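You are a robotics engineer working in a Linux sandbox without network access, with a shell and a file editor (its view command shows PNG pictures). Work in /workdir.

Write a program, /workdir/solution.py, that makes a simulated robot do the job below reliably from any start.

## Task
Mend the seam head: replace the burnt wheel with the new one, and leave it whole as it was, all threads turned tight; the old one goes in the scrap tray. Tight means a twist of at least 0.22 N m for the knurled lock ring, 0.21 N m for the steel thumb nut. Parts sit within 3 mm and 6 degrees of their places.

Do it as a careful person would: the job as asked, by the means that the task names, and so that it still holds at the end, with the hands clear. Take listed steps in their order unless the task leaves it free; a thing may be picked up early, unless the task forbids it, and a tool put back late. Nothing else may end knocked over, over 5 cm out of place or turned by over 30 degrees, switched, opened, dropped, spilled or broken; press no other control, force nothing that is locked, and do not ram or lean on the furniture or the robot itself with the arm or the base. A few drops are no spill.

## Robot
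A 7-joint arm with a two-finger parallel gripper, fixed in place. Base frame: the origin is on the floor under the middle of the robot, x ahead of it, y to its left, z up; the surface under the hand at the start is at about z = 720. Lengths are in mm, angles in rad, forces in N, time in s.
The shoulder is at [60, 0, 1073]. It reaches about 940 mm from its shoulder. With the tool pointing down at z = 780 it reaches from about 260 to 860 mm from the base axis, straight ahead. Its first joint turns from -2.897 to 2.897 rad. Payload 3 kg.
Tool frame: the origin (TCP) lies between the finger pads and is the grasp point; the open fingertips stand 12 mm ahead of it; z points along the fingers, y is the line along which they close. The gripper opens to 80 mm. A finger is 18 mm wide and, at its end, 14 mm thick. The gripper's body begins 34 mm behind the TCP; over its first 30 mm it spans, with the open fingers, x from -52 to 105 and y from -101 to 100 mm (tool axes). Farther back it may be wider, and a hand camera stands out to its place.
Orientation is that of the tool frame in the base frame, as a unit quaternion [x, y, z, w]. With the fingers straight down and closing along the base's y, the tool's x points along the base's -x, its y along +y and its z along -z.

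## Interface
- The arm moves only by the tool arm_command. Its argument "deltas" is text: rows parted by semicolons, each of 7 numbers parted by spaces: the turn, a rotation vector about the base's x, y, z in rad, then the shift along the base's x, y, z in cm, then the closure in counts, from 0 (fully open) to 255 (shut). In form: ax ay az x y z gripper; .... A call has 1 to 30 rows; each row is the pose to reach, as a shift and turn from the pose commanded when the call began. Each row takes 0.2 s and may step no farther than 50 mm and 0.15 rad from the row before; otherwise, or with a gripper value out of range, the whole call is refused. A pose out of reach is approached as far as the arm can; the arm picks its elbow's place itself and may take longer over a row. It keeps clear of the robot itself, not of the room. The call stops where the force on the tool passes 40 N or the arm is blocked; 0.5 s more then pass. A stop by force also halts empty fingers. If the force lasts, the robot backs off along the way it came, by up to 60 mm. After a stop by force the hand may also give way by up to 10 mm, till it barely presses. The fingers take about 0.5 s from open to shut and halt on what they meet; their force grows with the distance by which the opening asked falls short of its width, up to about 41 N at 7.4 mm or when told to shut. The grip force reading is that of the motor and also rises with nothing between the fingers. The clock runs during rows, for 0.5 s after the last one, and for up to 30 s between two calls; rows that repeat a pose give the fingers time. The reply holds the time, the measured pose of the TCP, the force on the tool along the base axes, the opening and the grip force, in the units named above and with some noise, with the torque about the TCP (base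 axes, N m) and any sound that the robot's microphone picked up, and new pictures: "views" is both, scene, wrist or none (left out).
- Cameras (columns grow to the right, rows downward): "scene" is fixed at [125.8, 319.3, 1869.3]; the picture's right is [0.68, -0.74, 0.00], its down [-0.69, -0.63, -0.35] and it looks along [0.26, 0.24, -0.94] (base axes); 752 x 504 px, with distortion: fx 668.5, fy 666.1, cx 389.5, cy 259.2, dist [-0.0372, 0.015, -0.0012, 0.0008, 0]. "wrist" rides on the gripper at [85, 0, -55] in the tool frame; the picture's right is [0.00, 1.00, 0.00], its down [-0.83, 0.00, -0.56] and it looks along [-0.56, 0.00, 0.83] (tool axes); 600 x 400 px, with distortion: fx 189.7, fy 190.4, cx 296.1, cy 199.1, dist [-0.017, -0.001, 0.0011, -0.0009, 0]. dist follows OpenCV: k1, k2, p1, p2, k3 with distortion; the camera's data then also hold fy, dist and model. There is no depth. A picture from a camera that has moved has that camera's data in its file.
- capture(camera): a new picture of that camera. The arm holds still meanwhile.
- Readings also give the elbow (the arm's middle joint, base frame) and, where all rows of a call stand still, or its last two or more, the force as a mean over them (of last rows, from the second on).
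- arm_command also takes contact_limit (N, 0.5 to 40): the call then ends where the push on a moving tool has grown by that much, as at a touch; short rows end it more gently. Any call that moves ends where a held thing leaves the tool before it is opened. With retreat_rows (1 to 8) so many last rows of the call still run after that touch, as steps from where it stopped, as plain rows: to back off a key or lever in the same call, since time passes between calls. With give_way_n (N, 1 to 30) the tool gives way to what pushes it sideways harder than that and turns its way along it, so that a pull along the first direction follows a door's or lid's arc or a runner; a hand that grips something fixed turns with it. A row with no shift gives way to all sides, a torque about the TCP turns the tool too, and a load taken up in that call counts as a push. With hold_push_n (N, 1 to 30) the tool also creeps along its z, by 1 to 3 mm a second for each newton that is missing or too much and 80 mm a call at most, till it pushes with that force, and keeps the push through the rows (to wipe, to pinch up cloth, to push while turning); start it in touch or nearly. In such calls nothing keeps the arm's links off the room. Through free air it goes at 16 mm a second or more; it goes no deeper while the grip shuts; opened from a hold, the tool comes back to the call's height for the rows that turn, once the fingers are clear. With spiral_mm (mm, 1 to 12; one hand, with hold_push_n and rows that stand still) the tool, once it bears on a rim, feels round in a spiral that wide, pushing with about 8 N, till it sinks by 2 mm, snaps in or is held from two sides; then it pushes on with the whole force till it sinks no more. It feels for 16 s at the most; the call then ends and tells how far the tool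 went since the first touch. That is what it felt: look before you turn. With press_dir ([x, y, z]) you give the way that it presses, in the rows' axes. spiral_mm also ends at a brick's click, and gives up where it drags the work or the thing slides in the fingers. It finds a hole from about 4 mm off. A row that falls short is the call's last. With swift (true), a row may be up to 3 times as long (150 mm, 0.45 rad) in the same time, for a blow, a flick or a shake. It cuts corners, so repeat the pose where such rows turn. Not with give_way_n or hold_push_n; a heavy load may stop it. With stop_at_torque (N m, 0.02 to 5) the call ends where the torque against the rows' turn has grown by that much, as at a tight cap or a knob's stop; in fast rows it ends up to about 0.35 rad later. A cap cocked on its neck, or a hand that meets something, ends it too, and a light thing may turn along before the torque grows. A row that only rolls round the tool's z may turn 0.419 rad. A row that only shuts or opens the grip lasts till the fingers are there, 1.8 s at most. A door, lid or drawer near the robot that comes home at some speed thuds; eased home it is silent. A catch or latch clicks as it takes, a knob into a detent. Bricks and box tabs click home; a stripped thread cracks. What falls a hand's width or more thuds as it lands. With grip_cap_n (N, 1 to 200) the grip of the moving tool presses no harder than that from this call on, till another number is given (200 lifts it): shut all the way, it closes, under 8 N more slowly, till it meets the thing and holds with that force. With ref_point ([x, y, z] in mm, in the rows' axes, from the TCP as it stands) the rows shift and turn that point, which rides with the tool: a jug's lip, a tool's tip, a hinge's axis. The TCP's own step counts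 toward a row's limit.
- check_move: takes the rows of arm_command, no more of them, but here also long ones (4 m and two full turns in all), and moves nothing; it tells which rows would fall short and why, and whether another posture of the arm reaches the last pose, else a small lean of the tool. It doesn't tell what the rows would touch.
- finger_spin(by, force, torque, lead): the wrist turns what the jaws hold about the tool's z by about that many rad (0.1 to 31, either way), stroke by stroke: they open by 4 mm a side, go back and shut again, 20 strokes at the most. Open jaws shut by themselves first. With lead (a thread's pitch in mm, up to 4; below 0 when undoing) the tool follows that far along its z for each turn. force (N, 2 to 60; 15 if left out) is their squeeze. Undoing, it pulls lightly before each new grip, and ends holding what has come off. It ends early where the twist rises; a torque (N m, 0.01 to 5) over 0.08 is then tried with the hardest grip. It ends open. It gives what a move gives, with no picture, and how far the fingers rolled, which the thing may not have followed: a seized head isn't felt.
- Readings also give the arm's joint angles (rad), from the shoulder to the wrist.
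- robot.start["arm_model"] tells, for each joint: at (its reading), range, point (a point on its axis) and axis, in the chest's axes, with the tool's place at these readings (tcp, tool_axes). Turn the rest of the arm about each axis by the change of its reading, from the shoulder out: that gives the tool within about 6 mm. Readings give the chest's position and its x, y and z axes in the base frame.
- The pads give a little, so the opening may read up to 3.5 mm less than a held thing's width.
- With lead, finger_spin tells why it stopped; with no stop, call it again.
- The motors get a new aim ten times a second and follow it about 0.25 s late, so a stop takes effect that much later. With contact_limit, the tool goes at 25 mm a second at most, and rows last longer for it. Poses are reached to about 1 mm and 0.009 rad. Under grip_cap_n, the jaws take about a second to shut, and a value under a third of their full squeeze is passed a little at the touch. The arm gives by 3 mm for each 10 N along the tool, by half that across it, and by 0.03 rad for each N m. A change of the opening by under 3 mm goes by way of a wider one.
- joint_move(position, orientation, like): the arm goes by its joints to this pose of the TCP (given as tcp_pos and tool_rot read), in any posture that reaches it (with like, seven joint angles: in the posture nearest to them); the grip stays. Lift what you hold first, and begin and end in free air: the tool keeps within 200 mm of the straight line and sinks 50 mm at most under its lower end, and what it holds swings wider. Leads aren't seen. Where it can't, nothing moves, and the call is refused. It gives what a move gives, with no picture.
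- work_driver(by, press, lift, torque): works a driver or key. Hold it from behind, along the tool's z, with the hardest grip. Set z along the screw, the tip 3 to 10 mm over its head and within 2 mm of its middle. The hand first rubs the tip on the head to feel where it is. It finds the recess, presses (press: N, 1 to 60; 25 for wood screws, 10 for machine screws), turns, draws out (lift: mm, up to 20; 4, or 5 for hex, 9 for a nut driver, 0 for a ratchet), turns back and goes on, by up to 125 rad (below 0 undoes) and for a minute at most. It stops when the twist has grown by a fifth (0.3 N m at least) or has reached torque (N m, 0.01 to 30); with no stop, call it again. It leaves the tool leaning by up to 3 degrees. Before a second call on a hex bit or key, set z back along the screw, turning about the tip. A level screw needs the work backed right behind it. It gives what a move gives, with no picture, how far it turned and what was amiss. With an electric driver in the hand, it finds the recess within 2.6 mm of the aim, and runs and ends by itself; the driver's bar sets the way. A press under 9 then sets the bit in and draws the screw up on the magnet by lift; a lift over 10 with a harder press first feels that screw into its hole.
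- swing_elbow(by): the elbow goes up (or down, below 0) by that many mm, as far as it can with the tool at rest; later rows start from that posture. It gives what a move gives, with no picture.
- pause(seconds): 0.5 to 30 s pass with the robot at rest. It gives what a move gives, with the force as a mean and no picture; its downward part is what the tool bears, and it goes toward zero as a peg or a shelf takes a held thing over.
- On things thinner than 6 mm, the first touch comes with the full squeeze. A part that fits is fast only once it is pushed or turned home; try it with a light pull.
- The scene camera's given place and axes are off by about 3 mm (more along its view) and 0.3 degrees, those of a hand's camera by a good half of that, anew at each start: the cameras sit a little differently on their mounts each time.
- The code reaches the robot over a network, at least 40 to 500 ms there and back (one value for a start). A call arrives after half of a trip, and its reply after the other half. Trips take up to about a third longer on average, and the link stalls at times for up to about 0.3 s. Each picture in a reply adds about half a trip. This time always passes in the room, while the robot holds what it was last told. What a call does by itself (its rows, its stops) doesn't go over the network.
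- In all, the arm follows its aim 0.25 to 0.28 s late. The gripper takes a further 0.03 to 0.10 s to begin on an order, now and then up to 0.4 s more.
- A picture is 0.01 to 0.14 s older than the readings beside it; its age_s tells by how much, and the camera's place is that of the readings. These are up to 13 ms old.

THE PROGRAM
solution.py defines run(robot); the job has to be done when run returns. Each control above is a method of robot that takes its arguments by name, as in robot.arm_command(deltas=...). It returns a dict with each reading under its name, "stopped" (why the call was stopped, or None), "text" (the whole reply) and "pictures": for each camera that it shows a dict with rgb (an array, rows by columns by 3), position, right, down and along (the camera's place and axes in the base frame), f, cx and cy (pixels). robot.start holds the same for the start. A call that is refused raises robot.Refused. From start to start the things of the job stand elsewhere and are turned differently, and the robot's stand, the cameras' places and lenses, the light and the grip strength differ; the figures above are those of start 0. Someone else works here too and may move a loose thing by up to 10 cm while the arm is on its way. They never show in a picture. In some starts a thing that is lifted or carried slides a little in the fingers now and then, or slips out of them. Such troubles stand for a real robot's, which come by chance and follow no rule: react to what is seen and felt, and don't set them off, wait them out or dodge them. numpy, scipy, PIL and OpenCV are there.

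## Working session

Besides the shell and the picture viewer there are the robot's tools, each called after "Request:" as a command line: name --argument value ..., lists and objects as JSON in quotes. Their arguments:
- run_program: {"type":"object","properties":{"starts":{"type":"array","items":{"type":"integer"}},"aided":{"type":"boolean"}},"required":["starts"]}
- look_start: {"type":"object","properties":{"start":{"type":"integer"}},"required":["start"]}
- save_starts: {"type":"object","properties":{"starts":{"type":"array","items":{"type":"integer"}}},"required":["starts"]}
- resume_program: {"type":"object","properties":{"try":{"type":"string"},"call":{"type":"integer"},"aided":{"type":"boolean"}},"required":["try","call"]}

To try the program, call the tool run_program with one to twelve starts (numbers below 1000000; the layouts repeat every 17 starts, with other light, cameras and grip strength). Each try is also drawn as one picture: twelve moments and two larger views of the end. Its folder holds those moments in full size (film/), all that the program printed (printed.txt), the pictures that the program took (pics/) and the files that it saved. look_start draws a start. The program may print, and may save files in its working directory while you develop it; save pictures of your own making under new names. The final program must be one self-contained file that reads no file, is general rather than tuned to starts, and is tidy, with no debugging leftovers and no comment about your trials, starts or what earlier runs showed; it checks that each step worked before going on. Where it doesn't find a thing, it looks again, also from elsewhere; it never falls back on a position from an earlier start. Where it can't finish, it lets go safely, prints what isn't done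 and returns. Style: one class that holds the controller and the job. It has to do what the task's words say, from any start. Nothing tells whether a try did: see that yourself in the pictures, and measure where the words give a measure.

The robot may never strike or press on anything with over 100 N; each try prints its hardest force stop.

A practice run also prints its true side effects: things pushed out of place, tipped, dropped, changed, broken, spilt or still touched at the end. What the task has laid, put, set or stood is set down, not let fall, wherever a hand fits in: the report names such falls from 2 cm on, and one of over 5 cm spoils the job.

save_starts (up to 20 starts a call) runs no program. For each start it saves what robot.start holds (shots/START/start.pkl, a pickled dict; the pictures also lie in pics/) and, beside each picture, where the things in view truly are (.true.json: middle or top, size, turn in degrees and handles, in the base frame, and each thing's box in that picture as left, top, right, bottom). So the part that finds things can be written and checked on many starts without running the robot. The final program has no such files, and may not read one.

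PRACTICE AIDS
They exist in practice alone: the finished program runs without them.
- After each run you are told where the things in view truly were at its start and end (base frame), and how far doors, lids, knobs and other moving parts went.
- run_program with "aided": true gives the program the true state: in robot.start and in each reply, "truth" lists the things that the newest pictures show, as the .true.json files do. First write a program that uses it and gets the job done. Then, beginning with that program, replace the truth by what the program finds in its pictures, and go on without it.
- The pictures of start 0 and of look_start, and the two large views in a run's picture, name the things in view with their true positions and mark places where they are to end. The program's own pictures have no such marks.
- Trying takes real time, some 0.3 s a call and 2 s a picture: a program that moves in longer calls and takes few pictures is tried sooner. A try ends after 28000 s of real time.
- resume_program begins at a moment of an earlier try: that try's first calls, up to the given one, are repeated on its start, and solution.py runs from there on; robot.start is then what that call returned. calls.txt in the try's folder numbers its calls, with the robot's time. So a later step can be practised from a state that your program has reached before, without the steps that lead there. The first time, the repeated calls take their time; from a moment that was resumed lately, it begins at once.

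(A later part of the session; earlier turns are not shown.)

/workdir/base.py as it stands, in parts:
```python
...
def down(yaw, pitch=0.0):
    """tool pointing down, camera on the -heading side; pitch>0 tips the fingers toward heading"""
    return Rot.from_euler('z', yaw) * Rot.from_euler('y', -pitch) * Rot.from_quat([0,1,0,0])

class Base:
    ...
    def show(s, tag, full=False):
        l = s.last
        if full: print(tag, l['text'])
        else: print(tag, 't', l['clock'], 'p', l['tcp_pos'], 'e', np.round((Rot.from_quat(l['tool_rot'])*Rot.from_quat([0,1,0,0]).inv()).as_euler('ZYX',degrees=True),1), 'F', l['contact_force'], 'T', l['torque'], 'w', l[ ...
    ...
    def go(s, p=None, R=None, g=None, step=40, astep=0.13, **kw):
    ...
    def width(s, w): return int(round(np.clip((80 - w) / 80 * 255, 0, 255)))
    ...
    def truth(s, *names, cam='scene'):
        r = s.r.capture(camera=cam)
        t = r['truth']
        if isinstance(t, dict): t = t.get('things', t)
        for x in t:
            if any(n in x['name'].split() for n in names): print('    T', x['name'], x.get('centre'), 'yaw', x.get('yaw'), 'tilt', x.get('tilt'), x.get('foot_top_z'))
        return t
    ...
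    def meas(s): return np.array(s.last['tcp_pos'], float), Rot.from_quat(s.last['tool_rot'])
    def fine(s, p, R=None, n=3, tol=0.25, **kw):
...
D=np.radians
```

```bash
cd /workdir; d=runs/013_start7; grep -v "mean force" $d/printed.txt | head -36; tail -1 $d/calls.txt; 
```

```text
    T knurled lock ring [700.0, 50.0, 840.0] yaw -89.0 tilt 0 [832.0, 847.0]
stroke 0 t 979.8 p [699.8, 49.9, 850.7] e [22.5 -0.1 -0. ] F [-0.6, 1.0, 1.9] T [-0.01, 0.03, 0.07] w 40.4 ff 39.1 stop 
    T knurled lock ring [700.0, 50.0, 839.0] yaw 135.0 tilt 0 [832.0, 847.0]
stroke 1 t 985.2 p [699.9, 50.1, 851.5] e [22.3  0.2  0.2] F [-1.2, 1.1, 3.2] T [0.02, 0.06, -0.06] w 40.4 ff 39.5 stop 
    T knurled lock ring [700.0, 50.0, 839.0] yaw 0.0 tilt 0 [831.0, 846.0]
stroke 2 t 990.8 p [699.9, 49.9, 852.0] e [22.3  0.1  0. ] F [-2.9, -1.5, 3.9] T [0.03, 0.04, -0.03] w 40.1 ff 38.5 stop 
    T knurled lock ring [700.0, 50.0, 838.0] yaw -136.0 tilt 0 [831.0, 846.0]
stroke 3 t 996.1 p [700.3, 50.0, 850.8] e [22.6  0.1  0.1] F [0.3, 1.2, 0.4] T [-0.02, 0.04, -0.02] w 40.4 ff 38.7 stop 
    T knurled lock ring [700.0, 50.0, 838.0] yaw 90.0 tilt 0 [830.0, 845.0]
stroke 4 t 1004.4 p [699.9, 50.1, 848.4] e [22.  -0.   0.1] F [-1.5, -3.2, -0.5] T [0.02, 0.03, -0.04] w 40.4 ff 38.5 stop 
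stroke 5 t 1009.6 p [700.1, 50.2, 848.5] e [22.  -0.1 -0. ] F [0.0, -3.7, 0.1] T [0.06, -0.04, 0.03] w 40.4 ff 39.4 stop 
stroke 6 t 1014.9 p [699.7, 50.1, 848.3] e [22.1  0.   0. ] F [-4.5, -1.2, 1.5] T [-0.01, -0.07, 0.02] w 40.4 ff 39.2 stop 
stroke 7 t 1019.6 p [698.5, 49.5, 848.3] e [22.1  0.3  0.1] F [-4.7, -3.3, 2.4] T [0.02, -0.08, -0.07] w 40.4 ff 38.9 stop 
stroke 8 t 1024.8 p [699.0, 49.8, 848.3] e [22.4 -0.  -0.4] F [-3.6, -1.1, 0.9] T [-0.03, -0.07, -0.03] w 40.3 ff 39.1 stop 
stroke 9 t 1030.3 p [700.5, 50.4, 849.0] e [21.9 -0.2 -0.2] F [-0.4, 0.7, 2.1] T [-0.06, -0.02, -0.06] w 40.1 ff 38.7 stop 
stroke 10 t 1035.6 p [699.8, 50.0, 849.0] e [22.3 -0.   0.1] F [-1.0, -3.2, -0.4] T [-0.02, 0.01, -0.05] w 40.3 ff 39.3 stop 
stroke 11 t 1040.3 p [700.0, 50.0, 849.0] e [22.4 -0.1  0.1] F [-0.7, -2.4, -0.5] T [0.02, -0.05, -0.01] w 40.3 ff 39.0 stop 
stroke 12 t 1045.1 p [699.9, 49.9, 848.7] e [22.3 -0.1 -0. ] F [-0.6, -2.1, -0.8] T [-0.03, -0.03, 0.03] w 40.3 ff 38.4 stop 
stroke 13 t 1050.3 p [699.3, 49.9, 848.7] e [22.   0.1  0. ] F [-3.8, -3.9, 1.0] T [0.09, -0.05, 0.05] w 39.9 ff 39.1 stop 
    T knurled lock ring [700.0, 50.0, 832.0] yaw 179.0 tilt 0 [824.0, 840.0]
stroke 14 t 1059.2 p [699.6, 49.8, 848.6] e [22.   0.2 -0.1] F [-1.1, -3.6, -0.4] T [0.03, -0.01, 0.03] w 40.1 ff 39.3 stop 
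    T knurled lock ring [700.0, 50.0, 831.0] yaw 44.0 tilt 0 [824.0, 839.0]
STOP t 1067.7 p [699.6, 49.7, 848.5] e [41.9  0.3  0.1] F [0.1, -2.1, 0.4] T [-0.05, 0.0, -0.16] w 40.1 ff 39.1 stop stopped in row 22: the torque grew by the amount asked; the commanded 
stroke 15 t 1067.7 p [699.6, 49.7, 848.5] e [41.9  0.3  0.1] F [0.1, -2.1, 0.4] T [-0.05, 0.0, -0.16] w 40.1 ff 39.1 stop stopped in row 22: the torque grew by the amount asked; the commanded 
    T knurled lock ring [700.0, 50.0, 831.0] yaw -71.0 tilt 0 [823.0, 838.0]
t t 1069.0 p [699.6, 49.6, 848.5] e [40.2  0.  -0.1] F [-0.4, -1.0, 0.4] T [0.08, 0.13, 0.21] w 40.1 ff 39.3 stop 
    T knurled lock ring [700.0, 50.0, 831.0] yaw -72.0 tilt 0 [823.0, 838.0]
t t 1070.2 p [699.6, 49.6, 848.5] e [37.9  0.   0. ] F [0.9, -0.8, 0.0] T [0.01, 0.02, 0.23] w 40.1 ff 39.1 stop 
t t 1071.4 p [699.5, 49.7, 848.5] e [35.6  0.  -0.1] F [-0.2, -0.1, -0.2] T [0.0, 0.02, 0.26] w 40.1 ff 39.2 stop 
t t 1072.6 p [699.5, 49.7, 848.4] e [33.6  0.   0. ] F [0.1, -1.0, 0.0] T [0.0, 0.01, 0.29] w 40.1 ff 38.8 stop 
    T knurled lock ring [700.0, 50.0, 831.0] yaw -79.0 tilt 0 [823.0, 838.0]
t t 1073.8 p [699.5, 49.7, 848.4] e [31.4  0.   0. ] F [0.2, 0.5, 0.1] T [-0.06, -0.01, 0.34] w 40.1 ff 38.7 stop 
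t t 1075.0 p [699.5, 49.7, 848.4] e [29.1  0.   0. ] F [-0.7, -0.5, 0.2] T [0.0, 0.01, 0.37] w 40.1 ff 39.3 stop 
t t 1076.2 p [699.4, 49.7, 848.4] e [26.7  0.   0. ] F [-0.1, -0.3, -0.5] T [0.03, 0.02, 0.36] w 40.1 ff 39.3 stop 
    T knurled lock ring [700.0, 50.0, 831.0] yaw -85.0 tilt 0 [823.0, 838.0]
t t 1077.5 p [699.4, 49.7, 848.4] e [24.7  0.   0. ] F [-0.5, -1.0, 0.8] T [0.02, 0.0, 0.38] w 40.1 ff 39.3 stop 
497 1140.7 s capture
```

```bash
cd /workdir; cat > exp2.py <<'EOF'
def run(robot):
    b = Base(robot)
    c=np.array([700,135.3,913.])
    for off in ([3,0],[2.2,0],[1.5,0],[0,2.2],[0,-1.5],[0.8,0],[0,0]):
        b.fine(c+[*off,0]); b.go(c+[*off,-14],contact_limit=6); b.show('in %s'%off); b.truth('nut',cam='wrist') if off==[0,0] else None
    a0=D(200); a1=a0-D(270)
    z=b.meas()[0][2]
    c=np.array([700,135,z])
    o=b.width(38)
    for st in range(12):
        rows=[]
        if st:
            rows=[(c,down(a1),o)]+[(c,down(a1+(a0-a1)*k/12),o) for k in range(1,13)]+[(c,down(a0),255)]
            b.rows(rows); b.show(' grip')
        n=12 if st<7 else 24
        rows=[(c+[0,0,-(1.5 if st==0 else 1.0)*k/n],down(a0+(a1-a0)*k/n),255) for k in range(1,n+1)]
        b.rows(rows,stop_at_torque=0.15); b.show('stroke %d'%st); print(b.last['joint angles'])
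        c[2]-=1.0
        t=b.truth('nut',cam='wrist')
        if b.last['stopped']: break
    yaw=(b.R*down(0).inv()).as_rotvec()[2]
    for k in range(30):
        yaw-=0.04
        b.rows([(b.p,down(yaw),255)]); b.show('t')
        if b.last['torque'][2]>0.5: break
    b.truth('nut',cam='wrist')
    b.go(g=o); b.go([700,135,940]); b.truth('nut',cam='wrist')
EOF
cat base.py exp2.py > solution.py
```

```text
(no output)
```

Request:
resume_program --try "runs/013_start7" --call 497 --aided true

```text
start 7: the program ran to its end; ended at 1242 s after 73 calls; force stops 0; side effects: none; picture: runs/014_start7/film.png
truly, at the start (base frame, mm): new wheel middle [651.0, 264.0, 731.0], turned 147.0 degrees; clamp flange middle [700.0, 50.0, 808.0], turned -90.0 degrees; fibre washer middle [700.0, 50.0, 818.0], turned -90.0 degrees; water swivel middle [700.0, 50.0, 854.0], turned -90.0 degrees; bearing bridge middle [700.0, 50.0, 873.0], turned -90.0 degrees; knurled lock ring middle [700.0, 50.0, 831.0], turned -90.0 degrees; steel thumb nut middle [700.0, 135.0, 888.0], turned -90.0 degrees; steel thumb nut middle [700.0, -35.0, 888.0], turned -90.0 degrees; burnt wheel middle [700.0, 50.0, 791.0], turned -90.0 degrees; scrap tray top [606.0, -218.0, 724.0], turned -63.0 degrees
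truly, at the end (base frame, mm): new wheel middle [700.0, 50.0, 791.0], turned 180.0 degrees; clamp flange middle [700.0, 50.0, 808.0], turned -91.0 degrees; fibre washer middle [700.0, 50.0, 818.0], turned -91.0 degrees; water swivel middle [700.0, 50.0, 854.0], turned -90.0 degrees; bearing bridge middle [700.0, 49.0, 873.0], turned -90.0 degrees; knurled lock ring middle [700.0, 50.0, 831.0], turned -90.0 degrees; steel thumb nut middle [700.0, 135.0, 888.0], turned 16.0 degrees; steel thumb nut middle [500.0, 75.0, 729.0], turned 179.0 degrees; burnt wheel middle [601.0, -216.0, 735.0], turned -92.0 degrees; leaflet middle [954.0, 173.0, 853.0], turned -95.0 degrees; scrap tray middle [598.0, -217.0, 732.0], turned -66.0 degrees
 1.805, -0.113, 0.813, 1.503]
    T steel thumb nut [700.0, 135.0, 889.0] yaw -48.0 tilt 0 [880.0, 898.0]
    T steel thumb nut [500.0, 75.0, 729.0] yaw 179.0 tilt 0 [720.0, 738.0]
 grip t 1223.2 p [700.5, 135.2, 897.3] e [-160.     0.2    0.4] F [0.9, -2.0, -0.1] T [0.02, -0.04, 0.0] w 27.5 ff 39.1 stop 
stroke 7 t 1228.6 p [699.9, 135.7, 896.3] e [-69.8   0.3   0.1] F [0.2, -0.4, -0.4] T [0.01, 0.04, 0.02] w 27.5 ff 38.8 stop 
[0.033, 0.532, 0.194, 1.799, -0.127, 0.822, 1.504]
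    T steel thumb nut [700.0, 135.0, 888.0] yaw 42.0 tilt 0 [879.0, 897.0]
    T steel thumb nut [500.0, 75.0, 729.0] yaw 179.0 tilt 0 [720.0, 738.0]
 grip t 1232.8 p [700.5, 135.2, 896.2] e [-159.7   -0.     0.2] F [2.6, -2.1, 0.5] T [0.05, -0.01, 0.03] w 27.5 ff 39.6 stop 
STOP t 1233.9 p [700.7, 135.1, 896.2] e [-173.5   -0.     0.1] F [-0.8, -1.5, 1.5] T [-0.26, 0.08, -0.01] w 27.5 ff 39.1 stop stopped in row 3: the torque grew by the amount asked; the commanded p
stroke 8 t 1233.9 p [700.7, 135.1, 896.2] e [-173.5   -0.     0.1] F [-0.8, -1.5, 1.5] T [-0.26, 0.08, -0.01] w 27.5 ff 39.1 stop stopped in row 3: the torque grew by the amount asked; the commanded p
[-0.585, 0.794, 0.939, 1.752, -0.756, 1.002, -2.604]
    T steel thumb nut [700.0, 135.0, 888.0] yaw 29.0 tilt 0 [879.0, 897.0]
    T steel thumb nut [500.0, 75.0, 729.0] yaw 179.0 tilt 0 [720.0, 738.0]
t t 1234.8 p [700.7, 135.1, 896.2] e [-175.1   -0.     0.1] F [1.3, 1.3, -0.1] T [-0.03, 0.1, 0.31] w 27.5 ff 39.0 stop 
t t 1235.6 p [700.7, 135.0, 896.2] e [-177.5   -0.     0.1] F [-0.9, -1.2, 1.3] T [-0.37, 0.08, 0.35] w 27.5 ff 39.0 stop 
t t 1236.3 p [700.7, 135.0, 896.2] e [-179.8    0.     0. ] F [2.5, 0.5, 0.0] T [-0.2, 0.14, 0.39] w 27.5 ff 38.8 stop 
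t t 1237.1 p [700.7, 135.0, 896.2] e [178.1   0.    0. ] F [1.6, 0.3, -0.3] T [0.33, -0.08, 0.38] w 27.5 ff 39.1 stop 
t t 1237.9 p [700.7, 134.9, 896.1] e [176.   0.   0.] F [-2.1, -0.9, 0.8] T [-0.21, 0.03, 0.45] w 27.5 ff 38.8 stop 
t t 1238.7 p [700.7, 134.9, 896.1] e [173.7   0.    0. ] F [-2.5, -2.4, 1.3] T [-0.02, -0.04, 0.5] w 27.5 ff 39.4 stop 
t t 1239.4 p [700.7, 134.9, 896.1] e [171.7   0.    0. ] F [0.6, -1.3, -0.5] T [0.2, -0.12, 0.57] w 27.4 ff 38.3 stop 
    T steel thumb nut [700.0, 135.0, 888.0] yaw 16.0 tilt 0 [879.0, 897.0]
    T steel thumb nut [500.0, 75.0, 729.0] yaw 179.0 tilt 0 [720.0, 738.0]
    T steel thumb nut [700.0, 135.0, 888.0] yaw 16.0 tilt 0 [879.0, 897.0]
    T steel thumb nut [500.0, 75.0, 729.0] yaw 179.0 tilt 0 [720.0, 738.0]
```

```bash
cd /workdir; d=runs/014_start7; grep -v "mean force\|500.0, 75" $d/printed.txt | cut -c1-150 | head -42; tail -1 $d/calls.txt; 
```

```text
in [3, 0] t 1145.0 p [703.8, 135.5, 910.7] e [-160.1    0.2    0.3] F [-0.4, 0.7, 1.0] T [-0.02, 0.01, 0.01] w 27.5 ff 38.8 stop stopped in row 1: the
in [2.2, 0] t 1149.1 p [702.8, 135.5, 910.8] e [-160.1    0.2    0.3] F [-1.5, 0.7, -0.6] T [0.0, 0.06, -0.05] w 27.5 ff 39.2 stop stopped in row 1: t
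in [1.5, 0] t 1154.0 p [701.5, 134.7, 910.6] e [-160.1    0.1    0.2] F [0.2, -0.7, -0.6] T [-0.02, -0.01, -0.02] w 27.5 ff 39.0 stop stopped in row 1
in [0, 2.2] t 1159.0 p [701.2, 137.3, 910.4] e [-160.1   -0.2    0.1] F [-1.2, -0.5, 0.5] T [0.05, 0.05, 0.01] w 27.5 ff 38.9 stop stopped in row 1: t
in [0, -1.5] t 1163.4 p [699.9, 135.0, 904.2] e [-160.1   -0.1   -0. ] F [1.2, 3.7, -0.2] T [0.05, 0.0, 0.0] w 27.5 ff 39.4 stop stopped in row 1: the
in [0.8, 0] t 1167.6 p [700.8, 135.7, 909.9] e [-160.1   -0.1   -0. ] F [-0.2, 0.7, 0.7] T [0.01, 0.03, 0.01] w 27.5 ff 38.9 stop stopped in row 1: th
in [0, 0] t 1172.1 p [699.9, 135.0, 904.3] e [-160.1   -0.2   -0.2] F [1.3, -0.1, -0.6] T [0.02, -0.02, 0.02] w 27.5 ff 39.5 stop stopped in row 1: th
    T steel thumb nut [700.0, 135.0, 895.0] yaw 43.0 tilt 0 [886.0, 904.0]
stroke 0 t 1175.2 p [699.9, 134.9, 903.4] e [-70.2  -0.1   0.1] F [-2.4, -3.0, 2.0] T [0.02, 0.01, 0.01] w 27.5 ff 39.4 stop 
[0.028, 0.522, 0.201, 1.798, -0.138, 0.836, 1.52]
    T steel thumb nut [700.0, 135.0, 895.0] yaw 133.0 tilt 0 [886.0, 904.0]
 grip t 1179.8 p [700.3, 135.1, 903.6] e [-160.    -0.1    0.3] F [-1.0, -3.3, 0.1] T [0.01, -0.03, 0.02] w 27.5 ff 38.6 stop 
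stroke 1 t 1182.8 p [699.8, 135.3, 902.3] e [-70.3  -0.1   0.2] F [-1.0, -2.6, -0.6] T [0.02, -0.02, 0.0] w 27.5 ff 39.3 stop 
[0.045, 0.518, 0.18, 1.801, -0.122, 0.829, 1.513]
    T steel thumb nut [700.0, 135.0, 894.0] yaw -138.0 tilt 0 [885.0, 903.0]
 grip t 1187.1 p [699.6, 134.9, 902.3] e [-160.    -0.1    0.5] F [-0.2, -1.3, -1.0] T [-0.01, 0.03, 0.03] w 27.5 ff 38.7 stop 
stroke 2 t 1190.1 p [700.0, 134.9, 901.6] e [-70.3  -0.1   0.3] F [-1.7, -4.3, 1.0] T [0.04, 0.0, -0.04] w 27.5 ff 38.3 stop 
[0.03, 0.522, 0.197, 1.801, -0.131, 0.826, 1.517]
    T steel thumb nut [700.0, 135.0, 893.0] yaw -48.0 tilt 0 [884.0, 902.0]
 grip t 1194.4 p [700.9, 135.3, 901.1] e [-160.    -0.     0.1] F [2.9, -1.7, -0.5] T [0.05, 0.04, 0.0] w 27.5 ff 38.5 stop 
stroke 3 t 1197.5 p [699.7, 135.6, 900.4] e [-69.8   0.    0. ] F [0.8, -0.3, -0.2] T [-0.02, -0.03, 0.0] w 27.5 ff 38.6 stop 
[0.042, 0.525, 0.185, 1.798, -0.124, 0.831, 1.504]
    T steel thumb nut [700.0, 135.0, 892.0] yaw 42.0 tilt 0 [883.0, 901.0]
 grip t 1201.5 p [699.8, 135.1, 900.2] e [-160.     0.1    0.2] F [-0.3, -2.1, 0.8] T [0.02, -0.05, 0.03] w 27.5 ff 38.9 stop 
stroke 4 t 1204.5 p [699.7, 135.0, 899.1] e [-70.    0.1   0.3] F [-0.6, -3.1, 0.1] T [0.02, -0.01, -0.01] w 27.5 ff 39.6 stop 
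[0.044, 0.524, 0.182, 1.803, -0.122, 0.82, 1.506]
    T steel thumb nut [700.0, 135.0, 891.0] yaw 132.0 tilt 0 [882.0, 900.0]
 grip t 1208.8 p [699.8, 135.1, 899.4] e [-159.7    0.1    0. ] F [0.1, -2.2, 0.4] T [0.01, 0.02, 0.04] w 27.5 ff 38.9 stop 
stroke 5 t 1211.9 p [700.1, 134.9, 898.4] e [-69.9  -0.    0.2] F [-1.2, -2.2, -0.2] T [-0.01, 0.02, 0.03] w 27.5 ff 39.7 stop 
[0.03, 0.529, 0.197, 1.798, -0.134, 0.827, 1.513]
    T steel thumb nut [700.0, 135.0, 890.0] yaw -138.0 tilt 0 [881.0, 899.0]
 grip t 1216.0 p [699.4, 134.8, 898.8] e [-159.9   -0.1    0.3] F [-1.3, -2.4, 0.6] T [-0.13, 0.03, 0.04] w 27.4 ff 39.2 stop 
stroke 6 t 1219.0 p [700.2, 134.4, 898.1] e [-70.2   0.    0.4] F [1.9, -2.8, 0.8] T [-0.04, 0.02, -0.03] w 27.5 ff 39.2 stop 
[0.056, 0.524, 0.168, 1.805, -0.113, 0.813, 1.503]
    T steel thumb nut [700.0, 135.0, 889.0] yaw -48.0 tilt 0 [880.0, 898.0]
 grip t 1223.2 p [700.5, 135.2, 897.3] e [-160.     0.2    0.4] F [0.9, -2.0, -0.1] T [0.02, -0.04, 0.0] w 27.5 ff 39.1 stop 
stroke 7 t 1228.6 p [699.9, 135.7, 896.3] e [-69.8   0.3   0.1] F [0.2, -0.4, -0.4] T [0.01, 0.04, 0.02] w 27.5 ff 38.8 stop 
[0.033, 0.532, 0.194, 1.799, -0.127, 0.822, 1.504]
    T steel thumb nut [700.0, 135.0, 888.0] yaw 42.0 tilt 0 [879.0, 897.0]
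 grip t 1232.8 p [700.5, 135.2, 896.2] e [-159.7   -0.     0.2] F [2.6, -2.1, 0.5] T [0.05, -0.01, 0.03] w 27.5 ff 39.6 stop 
STOP t 1233.9 p [700.7, 135.1, 896.2] e [-173.5   -0.     0.1] F [-0.8, -1.5, 1.5] T [-0.26, 0.08, -0.01] w 27.5 ff 39.1 stop stopped in row 3: the to
stroke 8 t 1233.9 p [700.7, 135.1, 896.2] e [-173.5   -0.     0.1] F [-0.8, -1.5, 1.5] T [-0.26, 0.08, -0.01] w 27.5 ff 39.1 stop stopped in row 3: th
570 1241.5 s capture
```

```bash
cd /workdir; cat > meas.py <<'EOF'
import pickle,cv2,numpy as np
def load(f): return pickle.load(open(f,'rb'))
def proj(p,P):
    A=np.array([p['right'],p['down'],p['along']]); q=(P-p['position'])@A.T
    x,y=q[...,0]/q[...,2],q[...,1]/q[...,2]; k1,k2,p1,p2,k3=p['dist']; r=x*x+y*y; g=1+r*(k1+r*(k2+r*k3))
    return np.stack([p['f']*(x*g+2*p1*x*y+p2*(r+2*x*x))+p['cx'],p['fy']*(y*g+p1*(r+2*y*y)+2*p2*x*y)+p['cy']],-1)
def rect(f,c,ax,ay,h,sc,step=5):
    p=load(f)['pic']; t=np.arange(-h,h,1/sc); U,V=np.meshgrid(t,-t)
    P=np.array(c)+U[...,None]*np.array(ax)+V[...,None]*np.array(ay)
    m=proj(p,P).astype(np.float32); im=cv2.remap(p['rgb'][:,:,::-1],m[...,0],m[...,1],cv2.INTER_CUBIC)
    im=(255*(im/255)**0.65).astype(np.uint8)
    for k in range(-int(h//step)*step,int(h)+1,step):
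        a=int(round((k+h)*sc)); m=int(h*sc); L=6 if k%(2*step)==0 else 3
        cv2.line(im,(a,m-L),(a,m+L),(0,255,0),1); cv2.line(im,(m-L,a),(m+L,a),(0,255,0),1)
    return cv2.resize(im,(480,480))
X,Y,Z=np.eye(3)
ims=[rect('runs/010_start7/bare2.pkl',[700,50,830],-Y,Z,60,4),
rect('runs/006_start7/side2.pkl',[700,50,830],-Y,Z,60,4),
rect('runs/006_start7/side1.pkl',[700,50,855],-Y,Z,30,8),
rect('runs/002_start7/side2.pkl',[700,135,880],-Y,Z,30,8),
rect('runs/002_start7/nut930b.pkl',[700,135,897],-Y,X,20,12),
rect('runs/010_start7/bare1.pkl',[700,50,736],-Y,X,120,2,10),
rect('runs/011_start7/new_look2.pkl',[540,301,742],-Y,X,30,8),
rect('runs/011_start7/new_look2.pkl',[540,301,726],-Y,X,48,5),
rect('runs/010_start7/washer_3.pkl',[744,-149,729],-Y,X,30,8),
rect('runs/010_start7/flange_3.pkl',[763,-230,732],-Y,X,30,8),
rect('runs/013_start7/sw_look.pkl',[498,2,744],X,Y,30,8),
rect('runs/011_start7/ring_look.pkl',[501,-61,735],X,Y,30,8),
rect('runs/013_start7/br_held.pkl',[700,-36,907.5],X,Y,20,12),
rect('runs/013_start7/br_held.pkl',[700,49,907.5],X,Y,20,12),
rect('runs/013_start7/nut_held.pkl',[700,134,914],X,Y,20,12),
rect('runs/013_start7/sw_held.pkl',[699,50,907.5],X,Y,20,12)]
cv2.imwrite('pics/m.png',np.vstack([np.hstack(ims[i:i+4]) for i in range(0,16,4)]))
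EOF
python3 meas.py; python3 -c "
import pickle
d=pickle.load(open('/workdir/runs/013_start7/sw_held.pkl','rb'));print({k:v for k,v in d['pic'].items() if k!='rgb'},d['tcp'],d['rot'])
import numpy as np
from scipy.spatial.transform import Rotation as R
for i in range(6):
    s=pickle.load(open(f'/workdir/shots/{i}/start.pkl','rb')); p=s['pictures']['wrist']; r=R.from_quat(s['tool_rot']).inv()
    print(r.apply(p['position']-s['tcp_pos']),r.apply(p['along']),r.apply(p['right']),p['cx'],p['cy'],p['dist'])
"
```

```text
{'position': array([698.9, -36.3, 961.7]), 'right': array([-1.0e+00,  4.0e-04,  3.3e-03]), 'down': array([0.002 , 0.8262, 0.5633]), 'along': array([-0.0025,  0.5633, -0.8262]), 'f': 189.7, 'cx': 296.1, 'cy': 199.1, 'fy': 190.4, 'dist': array([-0.017 , -0.001 ,  0.0011, -0.0009,  0.    ]), 'model': 'radial', 'age_s': 0.041} [699.0, 49.9, 905.4] [-0.707, 0.707, 0.002, -0.001]
[ 85.6  -0.2 -55.9] [-5.621e-01  4.000e-04  8.270e-01] [1.1e-03 1.0e+00 2.0e-04] 296.1 199.1 [-0.017  -0.001   0.0011 -0.0009  0.    ]
[ 84.1  -0.5 -56.6] [-0.5629 -0.001   0.8265] [-7.e-04  1.e+00  8.e-04] 296.1 199.1 [-0.017  -0.001   0.0011 -0.0009  0.    ]
[ 84.1   0.1 -56.5] [-0.5619 -0.0017  0.8273] [6.0e-04 1.0e+00 2.4e-03] 296.1 199.1 [-0.017  -0.001   0.0011 -0.0009  0.    ]
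[ 85.6  -0.3 -56. ] [-5.636e-01  3.000e-04  8.261e-01] [9.e-04 1.e+00 2.e-04] 296.1 199.1 [-0.017  -0.001   0.0011 -0.0009  0.    ]
[ 84.1   0.1 -56.7] [-5.621e-01  5.000e-04  8.270e-01] [ 1.e-04  1.e+00 -4.e-04] 296.1 199.1 [-0.017  -0.001   0.0011 -0.0009  0.    ]
[ 84.9   1.  -56.5] [-5.616e-01 -7.000e-04  8.274e-01] [-1.e-04  1.e+00  9.e-04] 296.1 199.1 [-0.017  -0.001   0.0011 -0.0009  0.    ]
```

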